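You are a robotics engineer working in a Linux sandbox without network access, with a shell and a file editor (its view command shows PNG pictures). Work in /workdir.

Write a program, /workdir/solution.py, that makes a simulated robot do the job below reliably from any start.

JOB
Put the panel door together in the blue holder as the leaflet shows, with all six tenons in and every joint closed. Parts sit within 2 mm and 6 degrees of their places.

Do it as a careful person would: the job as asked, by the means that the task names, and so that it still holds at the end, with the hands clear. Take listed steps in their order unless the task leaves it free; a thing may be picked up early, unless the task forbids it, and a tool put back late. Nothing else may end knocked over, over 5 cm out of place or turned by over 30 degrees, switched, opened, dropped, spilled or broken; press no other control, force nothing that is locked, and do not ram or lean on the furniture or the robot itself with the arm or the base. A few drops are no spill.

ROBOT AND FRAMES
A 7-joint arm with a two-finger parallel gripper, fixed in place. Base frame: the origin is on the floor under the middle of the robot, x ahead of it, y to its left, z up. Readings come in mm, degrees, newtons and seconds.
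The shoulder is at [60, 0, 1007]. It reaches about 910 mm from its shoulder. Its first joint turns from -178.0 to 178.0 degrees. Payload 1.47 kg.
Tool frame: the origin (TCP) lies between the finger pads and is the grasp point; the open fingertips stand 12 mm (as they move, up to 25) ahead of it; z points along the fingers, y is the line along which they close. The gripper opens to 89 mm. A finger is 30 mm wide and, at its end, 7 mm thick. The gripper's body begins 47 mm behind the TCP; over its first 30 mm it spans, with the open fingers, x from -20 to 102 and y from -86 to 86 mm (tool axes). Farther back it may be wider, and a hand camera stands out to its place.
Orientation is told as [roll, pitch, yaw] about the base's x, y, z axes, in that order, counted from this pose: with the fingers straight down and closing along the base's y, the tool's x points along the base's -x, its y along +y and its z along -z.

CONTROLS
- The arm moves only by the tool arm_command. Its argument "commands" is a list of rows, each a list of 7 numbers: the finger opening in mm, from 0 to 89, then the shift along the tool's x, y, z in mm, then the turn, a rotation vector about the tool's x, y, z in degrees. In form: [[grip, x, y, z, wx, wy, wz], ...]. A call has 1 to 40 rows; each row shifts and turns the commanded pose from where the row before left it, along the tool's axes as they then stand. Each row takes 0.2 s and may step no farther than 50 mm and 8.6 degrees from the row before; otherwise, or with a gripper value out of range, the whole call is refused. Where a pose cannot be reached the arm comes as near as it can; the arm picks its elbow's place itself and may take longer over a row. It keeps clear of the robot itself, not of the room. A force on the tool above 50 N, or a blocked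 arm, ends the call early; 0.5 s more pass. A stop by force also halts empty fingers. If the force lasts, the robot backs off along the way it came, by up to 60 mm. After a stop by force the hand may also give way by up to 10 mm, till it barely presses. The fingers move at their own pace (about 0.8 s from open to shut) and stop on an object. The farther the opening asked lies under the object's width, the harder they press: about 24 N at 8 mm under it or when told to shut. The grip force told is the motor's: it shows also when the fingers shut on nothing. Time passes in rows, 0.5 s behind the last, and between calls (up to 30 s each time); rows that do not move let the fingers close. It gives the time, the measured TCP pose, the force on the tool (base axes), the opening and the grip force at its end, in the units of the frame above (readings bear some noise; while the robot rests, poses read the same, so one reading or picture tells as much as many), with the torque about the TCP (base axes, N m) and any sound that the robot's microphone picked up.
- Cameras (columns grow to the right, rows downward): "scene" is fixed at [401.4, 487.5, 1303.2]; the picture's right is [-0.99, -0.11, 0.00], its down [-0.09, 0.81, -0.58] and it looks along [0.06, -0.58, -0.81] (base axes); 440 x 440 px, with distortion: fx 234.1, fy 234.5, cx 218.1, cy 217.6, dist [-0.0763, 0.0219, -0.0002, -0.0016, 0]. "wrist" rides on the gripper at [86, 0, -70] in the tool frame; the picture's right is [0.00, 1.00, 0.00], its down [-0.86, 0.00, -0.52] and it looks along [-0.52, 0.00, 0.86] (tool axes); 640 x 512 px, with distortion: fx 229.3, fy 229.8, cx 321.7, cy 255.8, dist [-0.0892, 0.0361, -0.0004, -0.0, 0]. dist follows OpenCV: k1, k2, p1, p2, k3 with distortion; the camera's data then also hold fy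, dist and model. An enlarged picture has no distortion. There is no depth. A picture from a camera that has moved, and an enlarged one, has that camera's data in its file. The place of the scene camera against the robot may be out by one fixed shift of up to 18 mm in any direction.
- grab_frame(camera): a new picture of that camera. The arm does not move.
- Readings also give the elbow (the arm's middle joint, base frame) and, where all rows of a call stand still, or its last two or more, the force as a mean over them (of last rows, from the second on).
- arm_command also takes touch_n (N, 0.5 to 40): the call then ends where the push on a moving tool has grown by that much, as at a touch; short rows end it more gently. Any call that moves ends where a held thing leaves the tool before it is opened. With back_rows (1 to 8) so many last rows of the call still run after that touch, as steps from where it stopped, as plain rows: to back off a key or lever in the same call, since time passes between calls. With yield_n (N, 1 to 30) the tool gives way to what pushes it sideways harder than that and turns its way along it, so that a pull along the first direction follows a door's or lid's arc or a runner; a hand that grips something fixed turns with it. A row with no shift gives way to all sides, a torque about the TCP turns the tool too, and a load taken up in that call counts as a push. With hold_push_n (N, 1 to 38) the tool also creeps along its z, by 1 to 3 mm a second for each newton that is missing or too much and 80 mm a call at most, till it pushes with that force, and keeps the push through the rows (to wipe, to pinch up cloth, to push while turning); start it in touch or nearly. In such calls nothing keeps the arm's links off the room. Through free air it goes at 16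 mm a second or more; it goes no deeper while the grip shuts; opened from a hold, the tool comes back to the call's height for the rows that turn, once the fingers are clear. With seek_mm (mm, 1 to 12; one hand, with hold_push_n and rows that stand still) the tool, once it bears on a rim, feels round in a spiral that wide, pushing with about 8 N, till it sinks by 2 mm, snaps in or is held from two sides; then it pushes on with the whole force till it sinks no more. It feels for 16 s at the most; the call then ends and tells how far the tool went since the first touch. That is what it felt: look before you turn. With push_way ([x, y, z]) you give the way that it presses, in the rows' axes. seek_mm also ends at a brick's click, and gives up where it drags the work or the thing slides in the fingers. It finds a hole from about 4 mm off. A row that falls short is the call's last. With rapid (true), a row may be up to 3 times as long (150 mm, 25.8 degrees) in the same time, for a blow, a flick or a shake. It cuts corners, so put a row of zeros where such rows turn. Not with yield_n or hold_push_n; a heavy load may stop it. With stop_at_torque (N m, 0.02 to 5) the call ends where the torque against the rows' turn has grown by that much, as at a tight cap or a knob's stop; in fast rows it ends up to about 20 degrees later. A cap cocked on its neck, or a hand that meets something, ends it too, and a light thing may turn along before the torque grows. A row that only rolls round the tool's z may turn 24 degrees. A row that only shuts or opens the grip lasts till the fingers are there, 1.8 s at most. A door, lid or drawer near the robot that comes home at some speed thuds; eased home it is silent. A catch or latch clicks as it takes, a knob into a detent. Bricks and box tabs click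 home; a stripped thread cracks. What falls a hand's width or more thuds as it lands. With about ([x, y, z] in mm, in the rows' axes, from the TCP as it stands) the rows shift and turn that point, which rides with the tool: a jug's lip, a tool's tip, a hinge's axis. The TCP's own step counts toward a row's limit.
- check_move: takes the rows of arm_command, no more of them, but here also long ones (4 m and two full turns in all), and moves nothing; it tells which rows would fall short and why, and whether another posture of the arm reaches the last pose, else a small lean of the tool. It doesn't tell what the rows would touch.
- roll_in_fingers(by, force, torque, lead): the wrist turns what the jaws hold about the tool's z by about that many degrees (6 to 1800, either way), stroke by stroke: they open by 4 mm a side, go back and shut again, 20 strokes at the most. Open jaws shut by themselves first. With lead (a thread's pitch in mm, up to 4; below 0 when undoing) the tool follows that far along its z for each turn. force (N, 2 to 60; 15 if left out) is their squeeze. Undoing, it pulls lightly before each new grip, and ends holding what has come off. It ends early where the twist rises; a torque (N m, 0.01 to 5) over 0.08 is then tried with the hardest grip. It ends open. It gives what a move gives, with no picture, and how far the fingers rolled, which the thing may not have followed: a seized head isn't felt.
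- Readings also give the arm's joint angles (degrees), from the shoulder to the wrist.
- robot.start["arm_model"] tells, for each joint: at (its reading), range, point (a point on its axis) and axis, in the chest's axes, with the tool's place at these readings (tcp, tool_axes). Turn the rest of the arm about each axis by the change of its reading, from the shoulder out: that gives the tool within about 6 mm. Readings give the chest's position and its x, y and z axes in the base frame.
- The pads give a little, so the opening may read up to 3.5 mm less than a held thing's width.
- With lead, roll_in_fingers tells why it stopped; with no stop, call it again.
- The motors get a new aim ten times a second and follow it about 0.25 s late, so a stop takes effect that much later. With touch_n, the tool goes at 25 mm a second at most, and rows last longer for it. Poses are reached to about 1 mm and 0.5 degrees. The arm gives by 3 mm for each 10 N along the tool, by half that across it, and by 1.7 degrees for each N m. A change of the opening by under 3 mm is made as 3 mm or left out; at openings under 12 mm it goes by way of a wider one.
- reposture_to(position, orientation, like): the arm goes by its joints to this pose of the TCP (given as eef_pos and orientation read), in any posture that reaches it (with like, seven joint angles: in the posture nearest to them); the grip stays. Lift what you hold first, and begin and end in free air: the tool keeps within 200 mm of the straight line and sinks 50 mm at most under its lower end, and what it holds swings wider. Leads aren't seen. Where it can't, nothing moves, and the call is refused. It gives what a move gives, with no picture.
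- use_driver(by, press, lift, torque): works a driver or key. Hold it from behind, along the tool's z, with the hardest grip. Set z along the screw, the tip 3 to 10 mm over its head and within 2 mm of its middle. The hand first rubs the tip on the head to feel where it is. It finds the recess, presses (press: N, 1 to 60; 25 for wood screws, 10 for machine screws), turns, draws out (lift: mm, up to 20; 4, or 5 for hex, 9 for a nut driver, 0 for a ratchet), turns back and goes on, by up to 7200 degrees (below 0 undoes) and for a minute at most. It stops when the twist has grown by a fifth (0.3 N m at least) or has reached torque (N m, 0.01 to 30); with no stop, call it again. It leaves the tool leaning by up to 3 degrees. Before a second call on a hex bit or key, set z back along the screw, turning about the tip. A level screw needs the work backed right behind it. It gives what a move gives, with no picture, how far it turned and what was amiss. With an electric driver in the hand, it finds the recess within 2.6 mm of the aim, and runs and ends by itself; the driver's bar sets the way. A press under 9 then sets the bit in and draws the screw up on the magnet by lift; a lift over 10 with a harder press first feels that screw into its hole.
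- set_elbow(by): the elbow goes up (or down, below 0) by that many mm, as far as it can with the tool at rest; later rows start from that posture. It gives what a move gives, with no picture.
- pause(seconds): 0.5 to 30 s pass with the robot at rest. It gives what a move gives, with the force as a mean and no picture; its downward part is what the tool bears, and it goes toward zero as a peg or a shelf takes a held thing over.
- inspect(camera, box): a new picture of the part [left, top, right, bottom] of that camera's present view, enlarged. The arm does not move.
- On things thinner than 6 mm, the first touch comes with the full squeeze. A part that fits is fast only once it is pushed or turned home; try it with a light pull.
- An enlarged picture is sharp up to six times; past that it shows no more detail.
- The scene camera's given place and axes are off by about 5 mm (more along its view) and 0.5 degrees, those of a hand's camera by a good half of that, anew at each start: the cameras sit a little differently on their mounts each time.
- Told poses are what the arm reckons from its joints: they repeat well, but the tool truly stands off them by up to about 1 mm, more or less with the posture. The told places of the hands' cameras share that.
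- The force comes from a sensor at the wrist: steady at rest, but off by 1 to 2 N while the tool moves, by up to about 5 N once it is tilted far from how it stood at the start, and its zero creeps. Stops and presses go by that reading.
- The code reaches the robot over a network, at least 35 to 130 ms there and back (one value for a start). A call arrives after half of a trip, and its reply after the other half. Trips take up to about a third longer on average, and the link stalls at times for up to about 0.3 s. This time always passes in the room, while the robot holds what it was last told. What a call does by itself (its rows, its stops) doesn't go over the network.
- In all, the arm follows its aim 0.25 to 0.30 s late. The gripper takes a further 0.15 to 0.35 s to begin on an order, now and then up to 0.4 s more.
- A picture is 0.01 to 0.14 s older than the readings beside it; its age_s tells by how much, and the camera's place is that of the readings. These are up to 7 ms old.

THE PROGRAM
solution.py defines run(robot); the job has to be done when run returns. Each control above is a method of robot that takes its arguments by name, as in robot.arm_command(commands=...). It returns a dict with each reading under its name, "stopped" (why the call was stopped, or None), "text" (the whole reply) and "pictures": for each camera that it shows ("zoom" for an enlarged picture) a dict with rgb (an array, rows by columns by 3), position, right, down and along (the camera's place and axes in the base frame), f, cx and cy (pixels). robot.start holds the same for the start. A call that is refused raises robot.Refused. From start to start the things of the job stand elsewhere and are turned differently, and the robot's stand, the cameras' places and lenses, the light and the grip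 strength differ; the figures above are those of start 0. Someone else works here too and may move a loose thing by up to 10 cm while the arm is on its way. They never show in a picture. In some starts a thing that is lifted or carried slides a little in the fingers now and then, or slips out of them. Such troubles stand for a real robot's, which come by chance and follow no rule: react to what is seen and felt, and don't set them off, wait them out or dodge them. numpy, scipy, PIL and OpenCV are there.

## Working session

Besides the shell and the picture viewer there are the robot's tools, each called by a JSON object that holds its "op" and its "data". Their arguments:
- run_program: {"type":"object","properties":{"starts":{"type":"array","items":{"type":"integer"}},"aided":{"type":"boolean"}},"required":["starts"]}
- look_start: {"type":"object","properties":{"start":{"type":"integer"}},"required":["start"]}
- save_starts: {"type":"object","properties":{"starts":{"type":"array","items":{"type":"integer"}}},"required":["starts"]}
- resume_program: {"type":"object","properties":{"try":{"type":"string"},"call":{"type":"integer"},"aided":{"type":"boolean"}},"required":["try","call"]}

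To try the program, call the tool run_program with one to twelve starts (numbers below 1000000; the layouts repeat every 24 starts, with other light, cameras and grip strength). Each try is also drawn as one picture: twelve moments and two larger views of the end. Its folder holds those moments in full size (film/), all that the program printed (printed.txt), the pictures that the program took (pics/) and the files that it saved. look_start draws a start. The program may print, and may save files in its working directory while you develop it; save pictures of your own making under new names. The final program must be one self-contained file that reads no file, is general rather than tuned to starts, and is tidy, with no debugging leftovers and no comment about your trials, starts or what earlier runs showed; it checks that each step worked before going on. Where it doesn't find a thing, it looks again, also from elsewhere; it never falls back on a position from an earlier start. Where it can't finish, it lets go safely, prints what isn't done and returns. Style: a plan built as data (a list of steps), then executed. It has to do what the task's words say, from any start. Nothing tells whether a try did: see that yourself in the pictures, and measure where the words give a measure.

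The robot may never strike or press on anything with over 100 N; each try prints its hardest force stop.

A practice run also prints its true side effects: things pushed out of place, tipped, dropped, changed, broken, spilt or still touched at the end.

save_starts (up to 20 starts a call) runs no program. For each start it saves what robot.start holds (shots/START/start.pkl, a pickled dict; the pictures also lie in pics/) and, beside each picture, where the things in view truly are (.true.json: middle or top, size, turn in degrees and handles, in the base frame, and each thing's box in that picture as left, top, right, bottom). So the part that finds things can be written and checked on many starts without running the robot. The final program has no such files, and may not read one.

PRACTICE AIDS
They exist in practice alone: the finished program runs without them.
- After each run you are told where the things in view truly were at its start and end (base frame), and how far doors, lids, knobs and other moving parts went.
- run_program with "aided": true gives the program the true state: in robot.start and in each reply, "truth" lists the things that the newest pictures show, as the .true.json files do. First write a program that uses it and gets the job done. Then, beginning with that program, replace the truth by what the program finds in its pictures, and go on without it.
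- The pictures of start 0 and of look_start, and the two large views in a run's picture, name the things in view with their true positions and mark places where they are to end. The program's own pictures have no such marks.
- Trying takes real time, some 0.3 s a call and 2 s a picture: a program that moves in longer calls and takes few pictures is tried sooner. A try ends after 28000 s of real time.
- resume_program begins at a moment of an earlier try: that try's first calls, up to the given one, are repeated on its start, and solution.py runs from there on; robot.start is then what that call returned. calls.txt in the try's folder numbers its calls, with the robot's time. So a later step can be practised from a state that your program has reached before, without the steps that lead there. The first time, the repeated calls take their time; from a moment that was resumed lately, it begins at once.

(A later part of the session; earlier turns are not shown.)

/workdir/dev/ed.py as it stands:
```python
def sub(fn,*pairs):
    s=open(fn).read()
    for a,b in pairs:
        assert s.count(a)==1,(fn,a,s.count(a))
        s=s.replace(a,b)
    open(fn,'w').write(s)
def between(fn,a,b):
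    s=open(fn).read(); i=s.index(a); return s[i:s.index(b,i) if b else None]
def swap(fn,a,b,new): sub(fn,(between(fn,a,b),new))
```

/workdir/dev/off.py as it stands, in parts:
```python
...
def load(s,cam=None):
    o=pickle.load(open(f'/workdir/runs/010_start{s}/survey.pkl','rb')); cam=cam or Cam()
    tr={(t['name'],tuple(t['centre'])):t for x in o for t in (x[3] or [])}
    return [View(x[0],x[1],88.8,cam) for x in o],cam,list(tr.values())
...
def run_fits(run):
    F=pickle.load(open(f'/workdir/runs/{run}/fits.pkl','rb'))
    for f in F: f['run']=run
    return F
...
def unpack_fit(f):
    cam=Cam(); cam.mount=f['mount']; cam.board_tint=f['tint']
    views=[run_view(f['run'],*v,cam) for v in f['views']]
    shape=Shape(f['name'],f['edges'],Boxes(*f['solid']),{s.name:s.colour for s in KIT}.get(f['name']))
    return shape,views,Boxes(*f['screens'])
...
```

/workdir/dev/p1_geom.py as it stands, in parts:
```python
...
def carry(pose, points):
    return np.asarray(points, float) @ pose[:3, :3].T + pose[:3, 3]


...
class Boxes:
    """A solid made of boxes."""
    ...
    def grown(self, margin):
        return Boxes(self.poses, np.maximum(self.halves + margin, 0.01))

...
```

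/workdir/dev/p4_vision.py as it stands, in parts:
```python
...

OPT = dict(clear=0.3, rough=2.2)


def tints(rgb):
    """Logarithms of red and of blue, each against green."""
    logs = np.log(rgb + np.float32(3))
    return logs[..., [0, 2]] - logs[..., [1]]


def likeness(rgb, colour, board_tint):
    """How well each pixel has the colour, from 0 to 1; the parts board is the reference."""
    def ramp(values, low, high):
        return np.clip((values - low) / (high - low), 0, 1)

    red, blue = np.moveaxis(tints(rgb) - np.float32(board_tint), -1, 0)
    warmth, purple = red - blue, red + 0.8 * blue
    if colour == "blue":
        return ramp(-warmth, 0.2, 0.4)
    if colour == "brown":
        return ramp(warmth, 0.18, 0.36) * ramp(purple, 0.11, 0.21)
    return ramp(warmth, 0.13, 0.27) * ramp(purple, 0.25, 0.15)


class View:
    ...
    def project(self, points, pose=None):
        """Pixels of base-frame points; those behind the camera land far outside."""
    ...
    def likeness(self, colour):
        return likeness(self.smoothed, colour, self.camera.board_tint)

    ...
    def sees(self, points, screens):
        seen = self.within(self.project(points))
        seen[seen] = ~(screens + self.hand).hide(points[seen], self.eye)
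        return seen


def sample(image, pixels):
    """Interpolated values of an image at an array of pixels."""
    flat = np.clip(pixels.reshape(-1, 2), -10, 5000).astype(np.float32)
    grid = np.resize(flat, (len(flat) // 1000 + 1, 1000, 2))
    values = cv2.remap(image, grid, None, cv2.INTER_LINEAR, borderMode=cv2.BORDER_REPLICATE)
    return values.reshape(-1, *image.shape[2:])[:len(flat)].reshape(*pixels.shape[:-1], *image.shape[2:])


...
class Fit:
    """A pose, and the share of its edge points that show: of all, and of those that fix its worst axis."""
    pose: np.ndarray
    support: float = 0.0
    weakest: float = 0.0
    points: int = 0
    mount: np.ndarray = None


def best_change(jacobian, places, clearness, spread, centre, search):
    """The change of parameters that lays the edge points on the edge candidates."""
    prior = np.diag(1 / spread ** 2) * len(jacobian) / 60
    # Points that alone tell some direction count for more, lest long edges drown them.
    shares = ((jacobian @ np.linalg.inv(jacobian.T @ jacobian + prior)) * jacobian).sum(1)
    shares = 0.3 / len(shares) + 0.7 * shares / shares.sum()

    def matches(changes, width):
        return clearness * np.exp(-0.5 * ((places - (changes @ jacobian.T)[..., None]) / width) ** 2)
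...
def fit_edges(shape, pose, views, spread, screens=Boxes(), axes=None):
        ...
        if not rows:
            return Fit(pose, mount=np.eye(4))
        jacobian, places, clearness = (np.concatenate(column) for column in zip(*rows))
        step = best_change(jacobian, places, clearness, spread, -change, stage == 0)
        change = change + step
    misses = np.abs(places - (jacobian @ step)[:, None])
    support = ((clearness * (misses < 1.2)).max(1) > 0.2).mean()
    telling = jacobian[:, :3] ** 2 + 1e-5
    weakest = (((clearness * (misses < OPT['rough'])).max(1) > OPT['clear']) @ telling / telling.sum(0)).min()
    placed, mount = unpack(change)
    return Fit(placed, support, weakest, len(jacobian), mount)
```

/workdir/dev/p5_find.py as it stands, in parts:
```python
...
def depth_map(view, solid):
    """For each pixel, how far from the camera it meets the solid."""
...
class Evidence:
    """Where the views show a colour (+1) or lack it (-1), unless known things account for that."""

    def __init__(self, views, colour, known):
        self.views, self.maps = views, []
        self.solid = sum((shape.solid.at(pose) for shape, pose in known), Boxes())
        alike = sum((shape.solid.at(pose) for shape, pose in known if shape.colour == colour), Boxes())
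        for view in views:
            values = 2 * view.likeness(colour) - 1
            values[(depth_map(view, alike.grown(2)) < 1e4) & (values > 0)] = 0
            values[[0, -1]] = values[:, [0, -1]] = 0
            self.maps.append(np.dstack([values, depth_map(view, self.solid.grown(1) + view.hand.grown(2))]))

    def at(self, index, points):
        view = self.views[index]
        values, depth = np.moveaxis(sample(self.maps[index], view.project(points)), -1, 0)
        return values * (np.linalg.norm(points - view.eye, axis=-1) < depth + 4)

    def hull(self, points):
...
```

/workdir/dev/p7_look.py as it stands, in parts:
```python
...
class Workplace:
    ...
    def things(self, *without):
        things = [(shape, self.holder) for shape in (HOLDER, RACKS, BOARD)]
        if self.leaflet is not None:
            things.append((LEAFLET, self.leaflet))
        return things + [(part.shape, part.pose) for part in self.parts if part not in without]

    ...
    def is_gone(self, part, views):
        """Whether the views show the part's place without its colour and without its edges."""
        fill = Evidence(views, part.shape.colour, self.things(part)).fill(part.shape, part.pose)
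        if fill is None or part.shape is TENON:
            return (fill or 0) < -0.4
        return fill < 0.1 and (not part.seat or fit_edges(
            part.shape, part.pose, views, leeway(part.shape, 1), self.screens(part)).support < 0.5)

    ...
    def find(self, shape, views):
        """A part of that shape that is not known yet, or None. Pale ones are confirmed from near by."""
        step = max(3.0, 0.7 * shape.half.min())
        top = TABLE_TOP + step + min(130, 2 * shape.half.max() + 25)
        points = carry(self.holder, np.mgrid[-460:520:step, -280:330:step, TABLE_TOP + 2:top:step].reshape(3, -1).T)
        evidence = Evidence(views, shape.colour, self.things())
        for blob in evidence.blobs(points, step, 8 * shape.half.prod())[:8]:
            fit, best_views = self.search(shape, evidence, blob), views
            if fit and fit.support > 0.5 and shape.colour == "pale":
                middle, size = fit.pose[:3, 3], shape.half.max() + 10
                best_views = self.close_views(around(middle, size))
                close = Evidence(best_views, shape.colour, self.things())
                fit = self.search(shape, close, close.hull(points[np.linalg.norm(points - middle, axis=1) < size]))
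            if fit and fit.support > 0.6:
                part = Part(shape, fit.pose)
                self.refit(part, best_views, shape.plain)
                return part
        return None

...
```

```bash
cd /workdir/dev; cat debug.py; cat lg.sh; cat ov.py; cat off.py; cat v1.py
```

```text
# ======== development harness (not part of the final program)
import pickle, time, sys, traceback
np.set_printoptions(precision=2, suppress=True, linewidth=200)
_LOG = []; _FITS = []; _N = [0, 0.0]; _TRUTH = {}; _PIC = {}
def _log(*a):
    line = '%03d %5.0f ' % tuple(_N) + ' '.join(str(x) for x in a)
    with open('log.txt', 'a') as f: f.write(line + '\n')
_SEEN = []; _JOB = []
def _watch(out):
    held = _JOB and _JOB[0].held
    for t in out['truth']:
        c = np.array(t['centre'], float)
        if not any(w in t['name'] for w in ('rail', 'stile', 'tenon', 'panel', 'leaflet', 'holder', 'board')): continue
        if held and held.shape.name in t['name'] and np.linalg.norm(c - (_JOB[0].arm.tool @ _JOB[0].grip)[:3, 3]) < 4: continue
        if not any(n == t['name'] and np.linalg.norm(c - p) < 2.5 for n, p in _SEEN):
            _SEEN.append((t['name'], c))
            if _N[0] > 20: _log('TRUTH', t['name'], c, {k: v for k, v in t.items() if 'turn' in k or 'tilt' in k or 'yaw' in k})
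_ji = Joiner.__init__
def _jinit(s, r): _ji(s, r); _JOB.append(s)
Joiner.__init__ = _jinit
class _Robot:
    def __init__(s, r):
        s._r = r; s.start = r.start; s.Refused = r.Refused
        if r.start.get('truth'): _watch(r.start)
    def __getattr__(s, name):
        def call(**k):
            _N[0] += 1
            try: out = getattr(s._r, name)(**k)
            except s.Refused as e:
                _log('REFUSED', name, e); raise
            _N[1] = out.get('clock', _N[1])
            for p in (out.get('pictures') or {}).values(): p['call'] = _N[0]
            if out.get('truth'): _watch(out)
            if name in ('set_elbow',): _log(name, k, out['joint angles'])
            if out.get('stopped'): _log('  stop:', out['stopped'][:150].replace('the force on the tool changed by as much as was asked; the commanded pose now lies on the row\'s line, as far along as the tool got', 'touch'), np.array(out['force']), 'gap', out['finger_gap'])
            for w in ('thud', 'click', 'sound', 'crack'):
                if w in out['text'] and name != 'inspect': _log('  SOUND', [l for l in out['text'].split('\n') if w in l][:1]); break
            return out
        return call
_vi = View.__init__
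def _vinit(s, picture, tool, opening, camera):
    _vi(s, picture, tool, opening, camera); s.meta = {k: v for k, v in picture.items() if k != 'rgb'}; s.opening = opening
View.__init__ = _vinit
_fe = fit_edges
def fit_edges(shape, pose, views, spread, screens=Boxes(), axes=None):
    f = _fe(shape, pose, views, spread, screens, axes); who = sys._getframe(1).f_code.co_name
    if who == '<listcomp>': who = sys._getframe(2).f_code.co_name
    a = pose if axes is None else axes
    d = difference(a, f.pose @ inverse(pose) @ a)
    if who == '<genexpr>': who = sys._getframe(2).f_code.co_name
    if who not in ('find_holder', 'find_leaflet', 'search', 'calibrate'):
        _log('  fit', who, shape.name, [v.meta.get('call') for v in views][-3:], d, 'sup %.2f/%.2f n %d' % (f.support, f.weakest, f.points))
    _FITS.append(dict(who=who, name=shape.name, edges=shape.edges, solid=(shape.solid.poses, shape.solid.halves), pose=pose, spread=spread, axes=axes,
                      screens=(screens.poses, screens.halves), views=[(v.meta, v.tool, v.opening) for v in views], mount=views[0].camera.mount,
                      tint=views[0].camera.board_tint, result=f.pose, support=f.support, n=_N[0]))
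    return f
def _wrap(cls, name, after):
    g = getattr(cls, name)
    def h(s, *a, **k):
        r = g(s, *a, **k); after(s, r, *a, **k); return r
    setattr(cls, name, h)
def _before(cls, name, fn):
    g = getattr(cls, name)
    def h(s, *a, **k):
        fn(s, *a, **k); return g(s, *a, **k)
    setattr(cls, name, h)
def _pp(p): return '%s@%s yaw%.0f tilt%.1f' % (p.shape.name, p.pose[:3, 3].round(1), heading(p.pose[:3, 0]), angle_between(p.pose[:3, 2], Z))
_before(Joiner, 'fit_part', lambda s, p, t, seat: _log('FIT', _pp(p), '->', seat.pose[:3, 3], 'w%d lean %.0f/%.0f cost %.1f' % (t.grasp.width, lean_of(p.pose @ t.grasp.tool), lean_of(t.tool), t.cost), t.grasp.contact))
_before(Joiner, 'park', lambda s, p, t: _log('PARK', _pp(p), '->', t.goal[:3, 3], 'w%d lean %.0f/%.0f cost %.1f' % (t.grasp.width, lean_of(p.pose @ t.grasp.tool), lean_of(t.tool), t.cost)))
_before(Joiner, 'drag', lambda s, p, t, w: _log('DRAG', _pp(p), w, 'lean %.0f' % lean_of(t)))
_W = [0, 0]
def _w0(s, goal, seat): _W[:] = [s.arm.force, s.arm.torque, goal]
_before(Joiner, 'enters', _w0)
_wrap(Joiner, 'enters', lambda s, r, goal, seat: _log('  enters', r))
_wrap(Joiner, 'lower', lambda s, r, h, force: _log('  lower: above %.2f' % s.above(_W[2]), 'off', (s.arm.tool @ s.grip - _W[2])[:2, 3], 'dF', (s.arm.force - _W[0]).round(1), 'dT', (s.arm.torque - _W[1]) @ s.arm.tool[:3, :3]))
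_wrap(Joiner, 'wiggle', lambda s, r, rad: _log('  wiggle', rad, 'above %.2f' % s.above(_W[2]), 'dF', (s.arm.force - _W[0]).round(1), 'dT', (s.arm.torque - _W[1]) @ s.arm.tool[:3, :3]))
_before(Joiner, 'press_home', lambda s, p: _log('PRESS', _pp(p)))
_wrap(Joiner, 'release', lambda s, r, goal, sp: _log('  released', (r - goal)[:3, 3]))
_wrap(Joiner, 'pick', lambda s, r, p, g: _log('  picked gap', s.arm.gap, 'F', s.arm.force, 'q', s.arm.joints.round()))
_wrap(Arm, 'settle_at', lambda s, r, p, m: _log('  settled', (s.tool - p)[:3, 3], difference(p, s.tool)[3:]))
_wrap(Workplace, 'take_stock', lambda s, r, v: _log('STOCK', s.holder[:3, 3], s.leaflet is not None, [_pp(p) for p in s.parts if p.seat is None and (p.shape is not TENON or p.pose[2, 2] < 0.99)], len(s.parts)))
_ev = edge_votes
def edge_votes(*a):
    r = _ev(*a); _log('  votes', r); return r
_fi = Evidence.fill
def _fill(s, shape, pose):
    r = _fi(s, shape, pose)
    if r is not None and r < 0.3 and sys._getframe(1).f_code.co_name == 'is_gone': _log('  fill', shape.name, pose[:3, 3].round(), round(r, 2))
    return r
Evidence.fill = _fill
_si = Setback.__init__
def _sinit(s, *a): _log('SETBACK', *a); _si(s, *a)
Setback.__init__ = _sinit
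_run = run
def run(robot):
    t0 = time.time()
    try: _run(_Robot(robot))
    except Exception:
        _log(traceback.format_exc()); print(traceback.format_exc()[-600:])
    pickle.dump(_FITS, open('fits.pkl', 'wb')); _log('END real %.0f cpu %.0f' % (time.time() - t0, time.process_time()))
_STATES = []
def _dump(s, seats):
    W = s.place; seats_all = [q for st in PLAN for q in st.seats]
    _STATES.append(dict(n=_N[0], holder=W.holder, leaflet=W.leaflet, aim=s.arm.aim, mount=s.camera.mount, tint=s.camera.board_tint,
        parts=[(p.shape.name, p.pose, seats_all.index(p.seat) if p.seat else None) for p in W.parts]))
    pickle.dump(_STATES, open('states.pkl', 'wb'))
_before(Joiner, 'advance', _dump)
#!/bin/bash
# lg.sh run from to [grep -v pattern]
awk -v a=$2 -v b=$3 '$1+0>=a && $1+0<=b' /workdir/runs/$1/log.txt | grep -v -E "${4:-zzzz}" | sed -E 's/ +/ /g; s/\[ /[/g; s/stopped in row/row/' | cut -c1-${W:-170}
import sys,re,glob
for d in sys.argv[1:]:
    out=[]; last=None
    for l in open(f'/workdir/runs/{d}/log.txt'):
        n=l[:3]
        if ' FIT ' in l or ' PARK ' in l:
            nm=re.search(r'(FIT|PARK) (\w+)',l); out.append(' %s%s'%('P' if nm[1]=='PARK' else '',nm[2][:3]))
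        elif ' enters ' in l: out.append('.' if 'True' in l else 'x')
        elif ' DROP ' in l: out.append(f' [{n} DROP]')
        elif ' DRAG ' in l: out.append(f' [{n} DRAG]')
        elif 'slipped out' in l or 'was stopped on its' in l and 'left the' in l or 'had to be dragged' in l: out.append('~')
        elif ' wiggle ' in l: out.append('w')
        elif ' PRESS ' in l: out.append('p')
        elif 'SETBACK' in l:
            t=l.split('SETBACK ')[1].strip().replace('the ','')[:22]
            out.append('!' if t==last else f'<{n} {t}>'); last=t
        elif 'SOUND' in l: out.append('*')
        elif 'END' in l: out.append(' '+l.split('END')[1].strip())
        elif 'Traceback' in l: out.append(' CRASH')
    print(d.split('start')[1]+':',''.join(out))
"""offline helpers"""
import pickle,sys,time,glob,os
for f in sorted(glob.glob('/workdir/dev/p[0-9]_*.py')):
    exec(compile(open(f).read(),f,'exec'))
np.set_printoptions(precision=2,suppress=True,linewidth=170)
class Cam:
    def __init__(s): s.mount=np.eye(4)
def load(s,cam=None):
    o=pickle.load(open(f'/workdir/runs/010_start{s}/survey.pkl','rb')); cam=cam or Cam()
    tr={(t['name'],tuple(t['centre'])):t for x in o for t in (x[3] or [])}
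    return [View(x[0],x[1],88.8,cam) for x in o],cam,list(tr.values())
def draw(view,items,scale=1,gamma=0.7,screens=Boxes()):
    im=(255*(view.rgb[:,:,::-1]/255.)**gamma).astype(np.uint8)
    im=cv2.resize(im,None,fx=scale,fy=scale,interpolation=cv2.INTER_CUBIC)
    for shape,pose in items:
        _,px,_=edge_points(shape,pose,view,screens,600)
        for u in (px+0.5)*scale-0.5: cv2.circle(im,tuple(np.rint(u*16).astype(int).tolist()),12,(0,255,0),-1,cv2.LINE_AA,4)
    return im
def rectify(view,pose,x0,x1,y0,y1,res):
    xs=np.arange(x0,x1,1/res); ys=np.arange(y1,y0,-1/res)
    P=np.stack([*np.meshgrid(xs,ys),np.zeros((len(ys),len(xs)))],-1)
    im=sample(view.rgb,view.project(carry(pose,P)))
    return (255*(im[:,:,::-1]/255.)**0.7).astype(np.uint8)
def ruler(im,x0,y1,res,step=10):
    im=im.copy(); h,w=im.shape[:2]
    for x in np.arange(np.ceil(x0/step)*step,x0+w/res,step):
        u=int(round((x-x0)*res)); cv2.line(im,(u,0),(u,h),(0,0,255) if x%(5*step) else (0,255,255),1) if x%(5*step)==0 else cv2.line(im,(u,0),(u,8),(0,0,255),1)
        if x%(5*step)==0: cv2.putText(im,'%d'%x,(u+2,20),0,0.45,(0,255,255))
    for y in np.arange(np.floor(y1/step)*step,y1-h/res,-step):
        v=int(round((y1-y)*res)); cv2.line(im,(0,v),(w if y%(5*step)==0 else 8,v),(0,255,255),1)
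        if y%(5*step)==0: cv2.putText(im,'%d'%y,(10,v-2),0,0.45,(0,255,255))
    return im
def edge_offsets(shape,cases,reach=4,minlen=0,thresh=0.0):
    """cases: (pose, views, screens). Prints per-edge least-squares offsets in the shape's frame."""
    acc={}
    for pose,views,screens in cases:
        for v in views:
            loc,px,n,own=edge_points(shape,pose,v,screens,1500)
            if len(loc)<4: continue
            J=np.stack([((v.project(carry(pose,loc+0.01*a))-px)*n).sum(1)/0.01 for a in np.eye(3)],1)
            pl,cl=edge_candidates(v,px,n,reach,1)
            for j,p,c,o in zip(J,pl[:,0],cl[:,0],own):
                if c>0.3: acc.setdefault(o,[]).append((*j,p))
    for o in sorted(acc):
        A=np.array(acc[o]); w=np.ones(len(A))
        if len(A)<12 or np.linalg.norm(shape.edges[o,1]-shape.edges[o,0])<minlen: continue
        for it in range(8):
            x=np.linalg.solve((A[:,:3].T*w)@A[:,:3]+1.0*np.eye(3),(A[:,:3].T*w)@A[:,3]); r=A[:,3]-A[:,:3]@x; w=1/(1+(r/0.6)**2)
        if np.abs(x).max()>=thresh: print(shape.edges[o,0],shape.edges[o,1],'off',x,'n',len(A),'mad %.2f'%np.median(np.abs(r)))
def merged(*shapes):
    m=Shape('m',np.concatenate([s.edges for s in shapes]),[(0,1,0,1,0,1)]); m.solid=sum((s.solid for s in shapes[1:]),shapes[0].solid); return m
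import json
def run_fits(run):
    F=pickle.load(open(f'/workdir/runs/{run}/fits.pkl','rb'))
    for f in F: f['run']=run
    return F
@cache
def pic_files(run):
    calls=[0]+[int(l.split()[0]) for l in open(f'/workdir/runs/{run}/calls.txt') if 'inspect' in l or 'grab_frame' in l]
    fs=sorted((f for f in glob.glob(f'/workdir/runs/{run}/pics/*.png') if 'scene' not in f),key=lambda f:int(os.path.basename(f).split('_')[0]))
    assert len(fs)==len(calls),(len(fs),len(calls))
    return dict(zip(calls,fs))
def run_view(run,meta,tool,opening,cam):
    pic=dict(meta); pic['rgb']=cv2.imread(pic_files(run)[meta.get('call',0)])[:,:,::-1].copy()
    return View(pic,tool,opening,cam)
def unpack_fit(f):
    cam=Cam(); cam.mount=f['mount']; cam.board_tint=f['tint']
    views=[run_view(f['run'],*v,cam) for v in f['views']]
    shape=Shape(f['name'],f['edges'],Boxes(*f['solid']),{s.name:s.colour for s in KIT}.get(f['name']))
    return shape,views,Boxes(*f['screens'])
def tile(ims,cols):
    h=max(i.shape[0] for i in ims); w=max(i.shape[1] for i in ims)
    ims=[np.pad(i,((0,h-i.shape[0]),(0,w-i.shape[1]),(0,0))) for i in ims]
    while len(ims)%cols: ims.append(ims[0]*0)
    return np.vstack([np.hstack(ims[i:i+cols]) for i in range(0,len(ims),cols)])
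def show_fits(F,calls,out,cols=2,scale=1,which=-1):
    ims=[]
    for c in calls:
        f=[f for f in F if f['n']==c][0]; shape,views,screens=unpack_fit(f)
        im=draw(views[which],[(shape,f['result'])],scale,screens=screens); cv2.putText(im,'%d %s'%(c,f['who']),(5,15),0,0.5,(0,255,255)); ims.append(im)
    cv2.imwrite(out,tile(ims,cols))
from off import *
ims=[]
for a in sys.argv[1:]:
    run,c,*rest=a.split(':'); run=run if 'start' in run else '%s_start%s'%tuple(run.split('/')); which=int(rest[0]) if rest else -1
    F=[f for f in run_fits(run) if f['n']==int(c)]; f=F[int(rest[1]) if len(rest)>1 else 0]; shape,views,screens=unpack_fit(f)
    im=draw(views[which],[(shape,f['result'])],1,screens=screens); cv2.putText(im,'%s %s %.2f'%(a,f['who'],f['support']),(5,15),0,0.5,(0,255,255)); ims.append(im)
cv2.imwrite('/tmp/a.png',tile(ims,2 if len(ims)<5 else 3))
```

```bash
cd /workdir/dev; sed -n 1,154p p1_geom.py | grep -n "def \|class " ; cat b3.py; ls ../runs | tail -30
```

```text
21:class Setback(Exception):
31:def frame(axes=None, origin=(0, 0, 0)):
39:def shift(*offset):
43:def spin(rotation_vector):
47:def nudge(change):
52:def inverse(pose):
56:def difference(first, second):
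62:def distance(first, second):
68:def carry(pose, points):
72:def unit(vectors):
76:def wrap(angle):
80:def heading(vectors):
84:def angle_between(first, second):
88:def slab_passage(start, rays, half):
94:class Boxes:
97:    def __init__(self, poses=(), halves=()):
102:    def spanning(cls, *spans):
107:    def __add__(self, other):
111:    def at(self, *poses):
115:    def grown(self, margin):
118:    def corners(self):
123:    def clearance(self, other, enough=40.0):
140:    def contain(self, points):
146:    def hide(self, points, eye):
from off import *
from multiprocessing import Pool
cv2.setNumThreads(1)
def collect():
    C=[]
    for d in sorted(glob.glob('/workdir/runs/017_*')):
        run=os.path.basename(d); last=None; seen=Counter()
        for f in run_fits(run):
            kind=f['who']+' '+f['name']+(str(len(f['edges'])) if 'seat' in f['who'] else '')
            if f['who']=='refit': kind+=' wide' if len(f['views'])>3 else ''
            if f['who'] in('measure_seat','measure_grip','refit','release','look_for') and (kind,f['n'])!=last or (f['who']=='refit' and len(f['views'])>3 and f['n']<60):
                last=(kind,f['n']); seen[kind]+=1
                if f['support']>0.5 and seen[kind]<=(3 if 'wide' not in kind else 8): C.append((kind,f))
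    return C
def job(a):
    (kind,f),opt=a; OPT.update(opt); shape,views,screens=unpack_fit(f)
    r=fit_edges(shape,f['pose'],views,f['spread'],screens,f['axes'])
    return kind,f['run'][-2:],f['n'],r.support,r.weakest,distance(r.pose,f['result'])[0],f['support']
opt=dict(OPT); opt.update(eval('dict(%s)'%sys.argv[1]))
with Pool(2) as p: R=p.map(job,[(c,opt) for c in collect()],4)
for kind in sorted({r[0] for r in R}):
    rs=sorted([r for r in R if r[0]==kind],key=lambda r:r[4])
    print(kind,len(rs),'med %.2f/%.2f'%tuple(np.median([r[3:5] for r in rs],0)),'|',*['%s:%d %.2f/%.2f'%r[1:5]+('(d%.0f)'%r[5] if r[5]>1.5 else '') for r in rs[:5]])
015_start25
015_start26
015_start27
015_start29
015_start30
015_start32
015_start44
016_start25
016_start28
016_start30
016_start32
016_start33
016_start34
016_start35
016_start36
016_start38
016_start39
016_start40
016_start41
017_start48
017_start49
017_start53
017_start54
017_start55
017_start66
017_start67
017_start68
017_start70
017_start71
018_start68
```

```bash
cd /workdir/dev; export PYTHONPATH=.:$PYTHONPATH; time python b3.py "" 2>&1 | cut -c1-220
```

```text
look_for panel 13 med 0.89/0.76 | 48:373 0.62/0.03 48:512 0.70/0.20 53:24 0.78/0.65 67:24 0.84/0.71 70:24 0.83/0.72
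look_for stile 3 med 0.94/1.00 | 71:80 0.63/0.68 49:86 1.00/1.00 67:80 0.94/1.00
look_for tenon 17 med 0.77/0.82 | 53:134 0.44/0.01 66:163 0.48/0.01 70:126 0.48/0.02 54:113 0.35/0.03(d2) 55:114 0.51/0.03
measure_grip end rail 18 med 0.87/0.96 | 48:283 0.43/0.24(d2) 68:202 0.91/0.88 67:292 0.88/0.88 67:333 0.87/0.90 70:241 0.89/0.93
measure_grip middle rail 10 med 0.88/0.93 | 48:224 0.71/0.68 66:320 0.83/0.71 70:281 0.82/0.89 67:227 0.89/0.92 53:357 0.84/0.93
measure_grip panel 14 med 0.92/0.75 | 48:306 0.78/0.00 48:310 0.76/0.03 68:289 0.62/0.04(d6) 70:338 0.88/0.28 67:359 0.88/0.72
measure_grip stile 12 med 0.96/0.99 | 53:80 0.83/0.75 53:70 0.87/0.86 71:795 0.96/0.95 55:71 0.96/0.98 53:59 0.94/0.99
measure_grip tenon 30 med 0.87/0.90 | 71:116 0.83/0.79 70:147 0.88/0.80 67:187 0.86/0.82 66:117 0.77/0.82 53:239 0.89/0.82
measure_seat assembly144 2 med 0.80/0.90 | 70:482 0.85/0.88 66:531 0.76/0.92
measure_seat assembly32 29 med 0.89/1.00 | 71:99 0.61/0.51(d2) 71:163 0.64/0.61 48:111 0.87/0.81 53:176 0.83/0.88 48:88 0.89/0.91
measure_seat assembly44 5 med 0.80/0.97 | 66:435 0.76/0.84 66:487 0.70/0.87 71:704 0.80/0.97 70:440 0.91/0.99 71:607 0.86/1.00
measure_seat assembly72 28 med 0.91/0.92 | 48:213 0.85/0.80 67:216 0.83/0.84 53:346 0.85/0.86 68:171 0.92/0.86 54:255 0.92/0.88
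measure_seat assembly76 16 med 0.74/0.83 | 68:235 0.68/0.46 53:422 0.61/0.51 71:577 0.73/0.64 71:481 0.73/0.71 70:292 0.72/0.74
measure_seat assembly84 12 med 0.83/0.87 | 70:46 0.82/0.75 67:46 0.78/0.76 66:83 0.80/0.80 53:46 0.87/0.80 48:44 0.85/0.81
refit end rail 22 med 0.92/0.98 | 55:336 0.56/0.01(d2) 53:273 0.87/0.84 49:193 0.97/0.88 66:294 0.88/0.90 48:198 0.90/0.92
refit middle rail 12 med 0.87/0.90 | 53:253 0.85/0.78 71:335 0.77/0.81 53:351 0.87/0.82 67:221 0.88/0.85 66:314 0.85/0.86
refit middle rail wide 68 med 0.89/0.90 | 55:24 0.74/0.14 55:24 0.74/0.15 55:360 0.80/0.17 68:587 0.76/0.76 66:24 0.90/0.76
refit panel 17 med 0.87/0.89 | 48:412 0.85/0.04 66:360 0.81/0.79 53:427 0.83/0.84 71:486 0.88/0.85 66:390 0.87/0.87
refit stile 15 med 0.94/1.00 | 70:53 0.92/0.90 53:53 0.92/0.94 71:53 0.94/0.95 68:53 0.94/0.98 54:61 0.97/1.00
refit stile wide 43 med 0.96/0.97 | 55:24 0.67/0.00 55:24 0.66/0.00 71:24 0.88/0.44 71:24 0.87/0.47 66:24 0.98/0.90
refit tenon 30 med 0.90/0.89 | 70:134 0.79/0.79 54:125 0.84/0.83 67:87 0.92/0.84 66:134 0.90/0.86 53:154 0.75/0.86
release end rail 18 med 0.94/0.96 | 53:344 0.89/0.42 71:477 0.89/0.63 53:387 0.90/0.84 71:457 0.88/0.84 68:231 0.84/0.87
release middle rail 10 med 0.93/0.94 | 68:189 0.95/0.76 71:436 0.93/0.81 70:288 0.91/0.83 53:364 0.90/0.83 67:234 0.93/0.91
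release panel 12 med 0.85/0.86 | 48:596 0.85/0.33(d6) 48:496 0.82/0.36 70:347 0.88/0.77 71:602 0.79/0.81 71:503 0.84/0.85
release stile 10 med 1.00/1.00 | 71:802 0.98/0.83(d2) 70:70 1.00/1.00 53:98 0.97/1.00 68:107 1.00/1.00 55:78 1.00/1.00
release tenon 30 med 0.95/0.94 | 53:226 0.85/0.80 54:161 0.91/0.84 68:169 0.90/0.86 48:173 0.92/0.86 70:188 0.90/0.86
real	1m16.821s
user	2m28.711s
sys	0m1.340s
```

```bash
cd /workdir/runs; for d in 016_* 017_*; do awk -v d=$d '/ FIT panel/{on=1; s=""} on&&/lower:/{match($0,/above [-0-9.]+/); a=substr($0,RSTART+6,RLENGTH-6); match($0,/dF \[[^]]*\]/); f=substr($0,RSTART+3,RLENGTH-3); match($0,/dT \[[^]]*\]/); t=substr($0,RSTART+3,RLENGTH-3); gsub(/[\[\]]/,"",f); gsub(/[\[\]]/,"",t); split(f,F," "); split(t,T," "); s=s" "int(a)":"F[3]"/"T[2]} on&&/wiggle/{s=s" w"} on&&/enters False/{s=s" X"} on&&/released|SETBACK/{print d, s; on=0}' $d/log.txt; done | cut -c1-200
```

```text
016_start28  128:0./0.04 124:0.1/0.01 1:1.4/0.07
016_start28  128:0./-0.02 125:0.1/-0.02 1:1.6/-0.06
016_start32  129:0.2/-0.03 124:-0.1/0.02 0:1.6/-0.1
016_start32  129:0.6/-0.02 124:0.3/-0.01 0:8.3/-0.14
016_start33  129:-0.1/0. 124:-0.2/-0. 1:1.2/0.02
016_start33  129:0.2/-0.01 125:0.3/-0.02 1:1.5/0.01
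016_start34  129:0.1/-0.01 124:0.1/-0.01 1:11.2/-0.02
016_start34  128:-0.2/0.04 127:3.3/-0.13 103:0.2/0.01
016_start34  128:-0.1/0.04 125:-0.1/0.04 0:1.7/0.11
016_start35  129:-0.1/-0.03 124:-0.1/-0.07 1:9.7/-0.02
016_start35  129:0.3/0.01 125:0.3/0.03 1:1.4/0.01
016_start36  129:-0.1/-0. 124:-0.2/0.03 1:1.2/0.05
016_start36  129:-0.1/-0.08 125:-0.2/-0.03 1:1.2/-0.
016_start38  128:0.1/-0.04 125:0.4/-0.08 6:2.5/-0.05
016_start38  128:-0.3/-0.04 124:0./-0.02 1:1.1/-0.11
016_start39  129:0./0.03 124:-0.1/0. 1:11.3/0.01
016_start39  129:0./-0.02 124:0.2/-0.01 2:1.3/-0.06
016_start40  128:0.1/0.03 125:-0.1/0.02 1:1.4/-0.01
016_start40  129:-0.2/0. 124:0.3/0. 1:10.8/-0.12
016_start41  128:0.1/0.06 125:0.4/0. 1:1.3/0.06
016_start41  128:0.5/0. 124:0.1/-0.01 0:1.7/0.02
017_start48 
017_start48  128:0.3/-0.02 125:0.6/-0.03 1:1.6/0.01
017_start48  131:4./0.14 w w w X 131:3.6/0.12 w w w X 131:3.2/0.14 w w w X 130:3.3/0.12 w w w X 130:3.2/0.12 w w w X 131:3.8/0.16 w w w X
017_start48  131:3.6/0.17 w w w X 131:2.9/0.18 w w w X 131:3.5/0.15 w w w X 131:3.4/0.17 w w w X 131:3.5/0.21 w w w X 131:4.2/0.03 w w w X
017_start48  131:3.8/0.19 w w w X 131:3.7/0.11 w w w X 131:4./0.13 w w w X 131:2.5/0.07 129:8.2/0.28 w w w X 130:3.4/0.06 w w w X 130:3.1/0.21 w w w X
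017_start48  131:3.7/0.18 w w w X 131:3.8/0.14 w w w X 131:3.1/0.18 w w w X 131:3.8/0.11 w w w X 130:3.4/0.08 w w w X 131:3.4/0.11 w w w X
017_start48  133:5.8/0.22 w w w X 132:3.7/0.14 w w w X 132:5.1/0.17 w w w X 131:3.6/0.17 w w w X 132:3.4/0.18 w w w X 131:3.8/0.13 w w w X
017_start48  131:3.7/0.16 w w w X 131:3.8/0.09 w w w X 131:3.7/0.07 w w w X 131:3.1/0.1 w w w X 130:3.5/0.15 w w w X 131:4.2/0.11 w w w X
017_start53  129:0.1/0.05 124:-0.1/0. 1:10.7/-0.01
017_start53 
017_start66  129:-0.3/0.03 124:-0.2/0.01 2:1.2/0.05
017_start66  128:0.3/0.01 125:-0.1/0.04 1:1.6/0.01
017_start67  129:0.2/0.04 125:0.1/0.02 1:1.3/0.02
017_start67 
017_start68  128:-0.1/0.02 125:0.1/0.02 0:1.6/0.03
017_start68  132:5.4/-0.2 w w w 127:6.7/-0.11 w w w X 129:0.1/-0.01 128:5.4/-0.15 w w w X 128:0./0.01 127:3.9/-0.12 w w w X 129:-0.1/-0. 126:2.2/-0.07 104:1./-0.01
017_start70  129:-0.5/0.02 125:-0.3/0.01 1:0.9/0.03
017_start70  129:-0.1/-0.01 124:0./0.07 1:1.4/0.03
017_start71  128:-0.3/0. 125:-0.1/-0.04 1:1.3/0.01
017_start71 
017_start71  129:0.2/0. 125:-0.1/-0.02 2:1.3/0.03
```

```bash
cd /workdir/dev; export PYTHONPATH=.:$PYTHONPATH; python ov.py 017_start71; W=170 ./lg.sh 017_start71 604 622 "votes"; W=170 ./lg.sh 017_start71 770 812 "votes|fit search" | head -40
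```

```text
71:  sti [058 DROP]~~ ten<083 a part has been moved> tenwwwx<132 tenon does not go in>. ten [173 DROP]~ tenwwwxwwwx.p ten. ten. mid [340 DROP]*~ mid. end. end. pan.p pan<513 a part has been moved> pan.p ten<617 tenon was missed> ten [714 DROP]~ Psti. ten<802 there is no free way f>!!!!! real 3004 cpu 791
605 1374 FIT tenon@[475.7 464.1 765.5] yaw-90 tilt0.0 -> [0. 0. 164.5] w8 lean 0/0 cost 1.6 [0.48 0. 12.86]
607 1378 fit measure_seat assembly [607] [2.02 -0.1 0.16 0.05 -0.01 -0.16] sup 0.86 n 329
612 1385 fit refit tenon [609, 612] [0.17 -0.01 1.2 -0.14 -0.16 0.03] sup 0.90 n 506
612 1385 fit refit tenon [609, 612] [0.1 0.03 0.09 -0. -0. 0.07] sup 0.90 n 504
612 1385 fit examine tenon [609] [-0.02 -0.14 0.18 -0.09 -0.08 -0. ] sup 0.98 n 257
612 1385 fit examine tenon [612] [-0.13 0.09 0.12 -0.09 -0.03 -0.12] sup 0.96 n 249
614 1389 TRUTH loose tenon [471. 466. 779.] {'yaw': -90.0, 'tilt': 16}
617 1398 SETBACK the tenon was missed
782 1893 STOCK [605.8 180.29 758.39] True ['stile@[435.8 180.6 768.4] yaw90 tilt180.0', 'tenon@[435.9 82.2 761.2] yaw0 tilt91.1'] 12
782 1893 PARK stile@[435.8 180.6 768.4] yaw90 tilt180.0 -> [506.15 20.08 918.39] w20 lean 45/45 cost 3.2
789 1912 fit refit stile [784, 786, 789] [-0.66 0.32 0.43 -0.6 0.14 0.16] sup 1.00 n 503
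789 1912 fit refit stile [784, 786, 789] [-0.11 -0.2 0.06 -0.01 0.04 -0. ] sup 0.99 n 502
789 1912 fit examine stile [784] [0.14 0.11 0.22 0.1 -0.04 -0.05] sup 0.99 n 170
789 1912 fit examine stile [786] [-0.01 0. 0.27 -0.48 0.04 -0.06] sup 1.00 n 189
789 1912 fit examine stile [789] [-0. -0.03 0.4 -0. 0. -0.1 ] sup 1.00 n 144
793 1920 TRUTH door stile [435. 179. 804.] {'yaw': -90.0, 'tilt': 180}
793 1920 picked gap 20.0 F [0.3 0.2 -2.1] q [50. 10. -45. 142. 72. 56. -141.]
794 1927 TRUTH door stile [506. 20. 953.] {'yaw': -119.0, 'tilt': 90}
795 1927 fit measure_grip stile [795] [0.6 -1.2 0.11 -0.1 -0.13 0.08] sup 0.96 n 90
795 1927 fit measure_grip stile [795] [0.67 -1.24 0.29 -0.1 -0.14 0.08] sup 0.97 n 93
795 1927 fit measure_grip stile [795] [0.86 -1.2 0.1 -0.1 -0.63 0.08] sup 0.97 n 93
796 1930 TRUTH door stile [506. 19. 935.] {'yaw': 77.0, 'tilt': 90}
796 1930 settled [-0.04 0.17 0.63] [-0.16 0.01 0.1 ]
797 1931 TRUTH door stile [505. 19. 927.] {'yaw': 75.0, 'tilt': 90}
797 1931 lower: above 9.02 off [-0.38 0.12] dF [0.4 -0.2 -0.4] dT [-0.03 -0.08 0. ]
798 1932 lower: above 5.42 off [-0.38 0.42] dF [0.3 -0.1 -0.6] dT [-0.02 -0.09 -0.01]
798 1932 enters True
799 1934 TRUTH door stile [505. 18. 919.] {'yaw': -128.0, 'tilt': 90}
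799 1934 stop: row 5: touch [0.2 0.5 -0.2] gap 20.0
799 1934 lower: above 0.66 off [-0.76 -0.32] dF [0.3 0.4 1.3] dT [-0.06 -0.04 0.01]
802 1937 fit release stile [802] [0.68 1.29 2.04 0.9 0.23 -0.26] sup 0.99 n 137
802 1937 released [-2.35 0.53 -0.68]
802 1937 FIT tenon@[435.9 82.2 761.2] yaw0 tilt91.1 -> [-150. 0. 164.5] w20 lean 46/45 cost 10.7 [0. 1.71 -11.41]
802 1937 SETBACK there is no free way for the hand
802 1937 SETBACK there is no free way for the hand
802 1937 SETBACK there is no free way for the hand
802 1937 SETBACK there is no free way for the hand
802 1937 SETBACK there is no free way for the hand
802 1937 SETBACK there is no free way for the hand
803 1940 END real 3004 cpu 791
```

```bash
cd /workdir/dev; export PYTHONPATH=.:$PYTHONPATH; cat > c1.py <<'E'
from off import *
for d in sorted(glob.glob('/workdir/runs/01[67]_*')):
    run=os.path.basename(d); F=[f for f in run_fits(run) if f['who']=='look_for' and f['name']=='tenon']
    F=[f for f in F if f['n']==F[0]['n']]; shape,views,screens=unpack_fit(F[0])
    S=pickle.load(open(d+'/states.pkl','rb'))[0]; H=S['holder']
    ten=sum((TENON.solid.at(f['result']) for f in F),Boxes())
    out=[]
    for v in views[:1]:
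        T=tints(v.smoothed)-np.float32(F[0]['tint'])
        rack=carry(H,[(x,y,2) for x in range(-350,-215,5) for y in (-196,-170,-158,-146,-119)]); rack=rack[v.sees(rack,ten.grown(2))]
        def pts(L):
            P=np.concatenate([carry(f['result'],L) for f in F]); return P[v.sees(P,ten.grown(-0.3))]
        top=pts([(x,y,18) for x in (-5,0,5) for y in (-1,1)]); face=pts([(x,y,z) for x in (-5,0,5) for y in (-4,4) for z in (2,6,10)]); side=pts([(x,0,z) for x in (-10,10) for z in (2,6,10)])
        for P in (rack,top,face,side):
            t=sample(T,v.project(P)); g=sample(v.smoothed,v.project(P))[:,1]
            out.append('%5.2f %5.2f (%.2f %.2f) g%3d'%(*np.median(t,0),*t.std(0),np.median(g)) if len(P) else '-')
    print(run[-2:],' | '.join(out))
E
python c1.py
```

```text
25  0.21 -0.19 (0.01 0.02) g140 |  0.29 -0.27 (0.01 0.01) g134 |  0.33 -0.29 (0.02 0.03) g 98 |  0.34 -0.30 (0.02 0.03) g 88
28  0.20 -0.17 (0.01 0.02) g172 |  0.28 -0.25 (0.01 0.01) g165 |  0.31 -0.29 (0.02 0.02) g121 |  0.33 -0.30 (0.01 0.02) g100
30  0.20 -0.17 (0.01 0.02) g163 |  0.29 -0.25 (0.01 0.01) g157 |  0.33 -0.30 (0.03 0.04) g108 |  0.33 -0.28 (0.03 0.02) g110
32  0.21 -0.19 (0.01 0.02) g162 |  0.29 -0.26 (0.01 0.01) g157 |  0.33 -0.28 (0.02 0.03) g127 |  0.34 -0.28 (0.02 0.02) g100
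33  0.21 -0.18 (0.01 0.02) g153 |  0.29 -0.25 (0.01 0.01) g148 |  0.34 -0.30 (0.03 0.04) g102 |  0.34 -0.30 (0.03 0.03) g 90
34  0.21 -0.18 (0.01 0.02) g143 |  0.29 -0.26 (0.01 0.01) g139 |  0.33 -0.29 (0.02 0.02) g105 |  0.33 -0.28 (0.02 0.04) g 86
35  0.20 -0.17 (0.01 0.02) g203 |  0.28 -0.24 (0.01 0.01) g193 |  0.31 -0.28 (0.02 0.03) g134 |  0.32 -0.28 (0.03 0.03) g131
36  0.20 -0.17 (0.01 0.02) g179 |  0.28 -0.24 (0.01 0.01) g173 |  0.31 -0.28 (0.02 0.03) g134 |  0.33 -0.27 (0.02 0.03) g106
38  0.20 -0.16 (0.01 0.02) g186 |  0.28 -0.24 (0.01 0.01) g180 |  0.31 -0.29 (0.02 0.03) g132 |  0.33 -0.27 (0.03 0.03) g119
39  0.21 -0.17 (0.01 0.02) g174 |  0.29 -0.24 (0.01 0.01) g167 |  0.31 -0.30 (0.02 0.03) g128 |  0.34 -0.28 (0.02 0.03) g102
40  0.21 -0.19 (0.01 0.02) g143 |  0.29 -0.26 (0.01 0.01) g138 |  0.33 -0.29 (0.02 0.02) g 95 |  0.33 -0.30 (0.01 0.02) g 88
41  0.20 -0.17 (0.01 0.02) g150 |  0.29 -0.25 (0.01 0.01) g143 |  0.34 -0.30 (0.02 0.02) g 87 |  0.35 -0.31 (0.03 0.03) g 85
48  0.20 -0.17 (0.01 0.02) g202 |  0.27 -0.24 (0.01 0.01) g193 |  0.31 -0.29 (0.02 0.03) g138 |  0.32 -0.29 (0.04 0.03) g133
49  0.20 -0.18 (0.01 0.02) g173 |  0.28 -0.25 (0.01 0.01) g167 |  0.32 -0.29 (0.03 0.03) g123 |  0.33 -0.27 (0.02 0.03) g104
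53  0.20 -0.17 (0.01 0.02) g175 |  0.28 -0.25 (0.01 0.01) g167 |  0.32 -0.29 (0.02 0.03) g113 |  0.33 -0.29 (0.03 0.03) g118
54  0.20 -0.16 (0.01 0.02) g172 |  0.28 -0.23 (0.01 0.01) g166 |  0.31 -0.28 (0.03 0.03) g126 |  0.32 -0.28 (0.03 0.03) g115
55  0.20 -0.18 (0.01 0.02) g161 |  0.28 -0.25 (0.01 0.01) g155 |  0.32 -0.29 (0.02 0.03) g114 |  0.33 -0.28 (0.02 0.02) g100
66  0.20 -0.17 (0.01 0.02) g163 |  0.28 -0.24 (0.01 0.01) g158 |  0.33 -0.29 (0.02 0.03) g102 |  0.34 -0.29 (0.02 0.02) g 93
67  0.20 -0.17 (0.01 0.02) g177 |  0.29 -0.24 (0.01 0.01) g169 |  0.32 -0.29 (0.02 0.03) g126 |  0.33 -0.29 (0.02 0.02) g115
68  0.20 -0.18 (0.01 0.02) g154 |  0.29 -0.25 (0.01 0.01) g147 |  0.32 -0.30 (0.02 0.03) g110 |  0.34 -0.28 (0.01 0.02) g100
70  0.21 -0.20 (0.01 0.02) g127 |  0.30 -0.27 (0.01 0.01) g121 |  0.34 -0.29 (0.02 0.02) g 88 |  0.33 -0.30 (0.02 0.02) g 76
71  0.20 -0.19 (0.01 0.02) g143 |  0.28 -0.26 (0.01 0.01) g137 |  0.33 -0.29 (0.02 0.03) g 96 |  0.34 -0.29 (0.02 0.03) g 82
```

```bash
cd /workdir/dev; export PYTHONPATH=.:$PYTHONPATH; cat > /tmp/e.py <<'E'
from ed import *
sub('p4_vision.py',
("OPT = dict(clear=0.3, rough=2.2)\n\n\n",""),
("(misses < OPT['rough'])).max(1) > OPT['clear'])","(misses < 2.2)).max(1) > 0.3)"),
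("""    return ramp(warmth, 0.13, 0.27) * ramp(purple, 0.25, 0.15)""",
"""    return ramp(warmth, *{"pale": (0.13, 0.27), "amber": (0.43, 0.52)}[colour]) * ramp(purple, 0.25, 0.15)"""),
("""    mount: np.ndarray = None

""","""    mount: np.ndarray = None

    @property
    def sure(self):
        return self.support > 0.62 and self.weakest > 0.5

    @property
    def merit(self):
        return self.support + 0.3 * self.weakest

"""))
sub('p5_find.py',
('''    """Where the views show a colour (+1) or lack it (-1), unless known things account for that."""

    def __init__(self, views, colour, known):
        self.views, self.maps = views, []
        self.solid = sum((shape.solid.at(pose) for shape, pose in known), Boxes())
        alike = sum((shape.solid.at(pose) for shape, pose in known if shape.colour == colour), Boxes())
        for view in views:
            values = 2 * view.likeness(colour) - 1
            values[(depth_map(view, alike.grown(2)) < 1e4) & (values > 0)] = 0
''','''    """Where the views show a shape's colour (+1) or lack it (-1), unless known things account for that."""

    def __init__(self, views, shape, known):
        def solid_of(shapes):
            return sum((other.solid.at(pose) for other, pose in known if other in shapes), Boxes())

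        self.views, self.maps = views, []
        self.solid = solid_of([other for other, _ in known])
        # Tenons are of a warmer shade than the racks.
        paler = [RACKS] if shape is TENON else []
        alike = solid_of([other for other, _ in known if other.colour == shape.colour and other not in paler])
        for view in views:
            values = 2 * np.where(depth_map(view, solid_of(paler).grown(2)) < 1e4,
                                  view.likeness("amber"), view.likeness(shape.colour)) - 1
            values[(depth_map(view, alike.grown(2)) < 1e4) & (values > 0)] = 0
'''))
sub('p7_look.py',
("Evidence(views, part.shape.colour, self.things(part))","Evidence(views, part.shape, self.things(part))"),
("Evidence(views, shape.colour, self.things())","Evidence(views, shape, self.things())"),
("Evidence(best_views, shape.colour, self.things())","Evidence(best_views, shape, self.things())"))
E
python /tmp/e.py; grep -n "TRUTH loose tenon" ../runs/017_start55/log.txt | cut -c1-110 | head -12; python ov.py 017_start55; grep "TRUTH loose tenon" ../runs/017_start71/log.txt | sed -n 1,12p | cut -c1-110; grep -n STOCK ../runs/017_start{55,71}/log.txt | cut -c1-70
```

```text
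95:089   192 TRUTH loose tenon [470. 415. 802.] {'yaw': -90.0, 'tilt': 0}
97:090   193 TRUTH loose tenon [484. 400. 842.] {'yaw': -97.0, 'tilt': 0}
99:091   195 TRUTH loose tenon [484. 400. 779.] {'yaw': -97.0, 'tilt': 0}
112:177   453 TRUTH loose tenon [525. 415. 802.] {'yaw': -90.0, 'tilt': 0}
114:178   459 TRUTH loose tenon [657. -71. 840.] {'yaw': 90.0, 'tilt': 0}
118:180   462 TRUTH loose tenon [656. -71. 820.] {'yaw': 90.0, 'tilt': 0}
120:181   464 TRUTH loose tenon [656. -70. 814.] {'yaw': 90.0, 'tilt': 0}
122:182   465 TRUTH loose tenon [656. -71. 809.] {'yaw': 90.0, 'tilt': 0}
125:183   466 TRUTH loose tenon [656. -71. 803.] {'yaw': 90.0, 'tilt': 0}
127:184   468 TRUTH loose tenon [656. -71. 799.] {'yaw': 90.0, 'tilt': 0}
136:197   495 TRUTH loose tenon [470. 364. 802.] {'yaw': -90.0, 'tilt': 1}
138:198   498 TRUTH loose tenon [656.  80. 840.] {'yaw': -90.0, 'tilt': 1}
55:  sti. ten [090 DROP]~ ten. ten. ten [218 DROP]~ ten. end<336 end rail is not where > end<426 there is no room for a> end! end! end! end! real 2752 cpu 887
108   231 TRUTH loose tenon [420. 516. 802.] {'yaw': -90.0, 'tilt': 0}
109   236 TRUTH loose tenon [605.  32. 840.] {'yaw': -90.0, 'tilt': 0}
114   241 TRUTH loose tenon [605.  32. 826.] {'yaw': -90.0, 'tilt': 0}
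117   244 TRUTH loose tenon [605.  30. 821.] {'yaw': -90.0, 'tilt': 1}
118   246 TRUTH loose tenon [605.  30. 813.] {'yaw': -90.0, 'tilt': 1}
123   260 TRUTH loose tenon [605.  29. 839.] {'yaw': -90.0, 'tilt': 1}
125   262 TRUTH loose tenon [605.  32. 829.] {'yaw': -90.0, 'tilt': 1}
126   263 TRUTH loose tenon [604.  34. 838.] {'yaw': -90.0, 'tilt': 0}
136   276 TRUTH loose tenon [421. 515. 782.] {'yaw': -90.0, 'tilt': 0}
140   281 TRUTH loose tenon [420. 515. 776.] {'yaw': -90.0, 'tilt': 1}
173   351 TRUTH loose tenon [466. 467. 862.] {'yaw': -90.0, 'tilt': 1}
174   352 TRUTH loose tenon [466. 467. 779.] {'yaw': -91.0, 'tilt': 0}
../runs/017_start55/log.txt:64:054   119 STOCK [655.65  80.45 758.61] 
../runs/017_start55/log.txt:105:166   416 STOCK [655.65  80.45 758.61]
../runs/017_start55/log.txt:171:306   799 STOCK [655.65  80.45 758.61]
../runs/017_start55/log.txt:229:424  1116 STOCK [655.65  80.45 758.61]
../runs/017_start55/log.txt:239:487  1312 STOCK [655.65  80.45 758.61]
../runs/017_start55/log.txt:249:550  1512 STOCK [655.65  80.45 758.61]
../runs/017_start55/log.txt:258:616  1716 STOCK [655.65  80.45 758.61]
../runs/017_start55/log.txt:267:674  1914 STOCK [655.65  80.45 758.61]
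../runs/017_start71/log.txt:46:042    91 STOCK [605.8  180.29 758.39] 
../runs/017_start71/log.txt:63:080   163 STOCK [605.8  180.29 758.39] 
../runs/017_start71/log.txt:73:097   209 STOCK [605.8  180.29 758.39] 
../runs/017_start71/log.txt:141:161   324 STOCK [605.8  180.29 758.39]
../runs/017_start71/log.txt:158:250   567 STOCK [605.8  180.29 758.39]
../runs/017_start71/log.txt:278:412   952 STOCK [605.8  180.29 758.39]
../runs/017_start71/log.txt:380:573  1315 STOCK [605.8  180.29 758.39]
../runs/017_start71/log.txt:425:702  1682 STOCK [605.8  180.29 758.39]
../runs/017_start71/log.txt:449:782  1893 STOCK [605.8  180.29 758.39]
```

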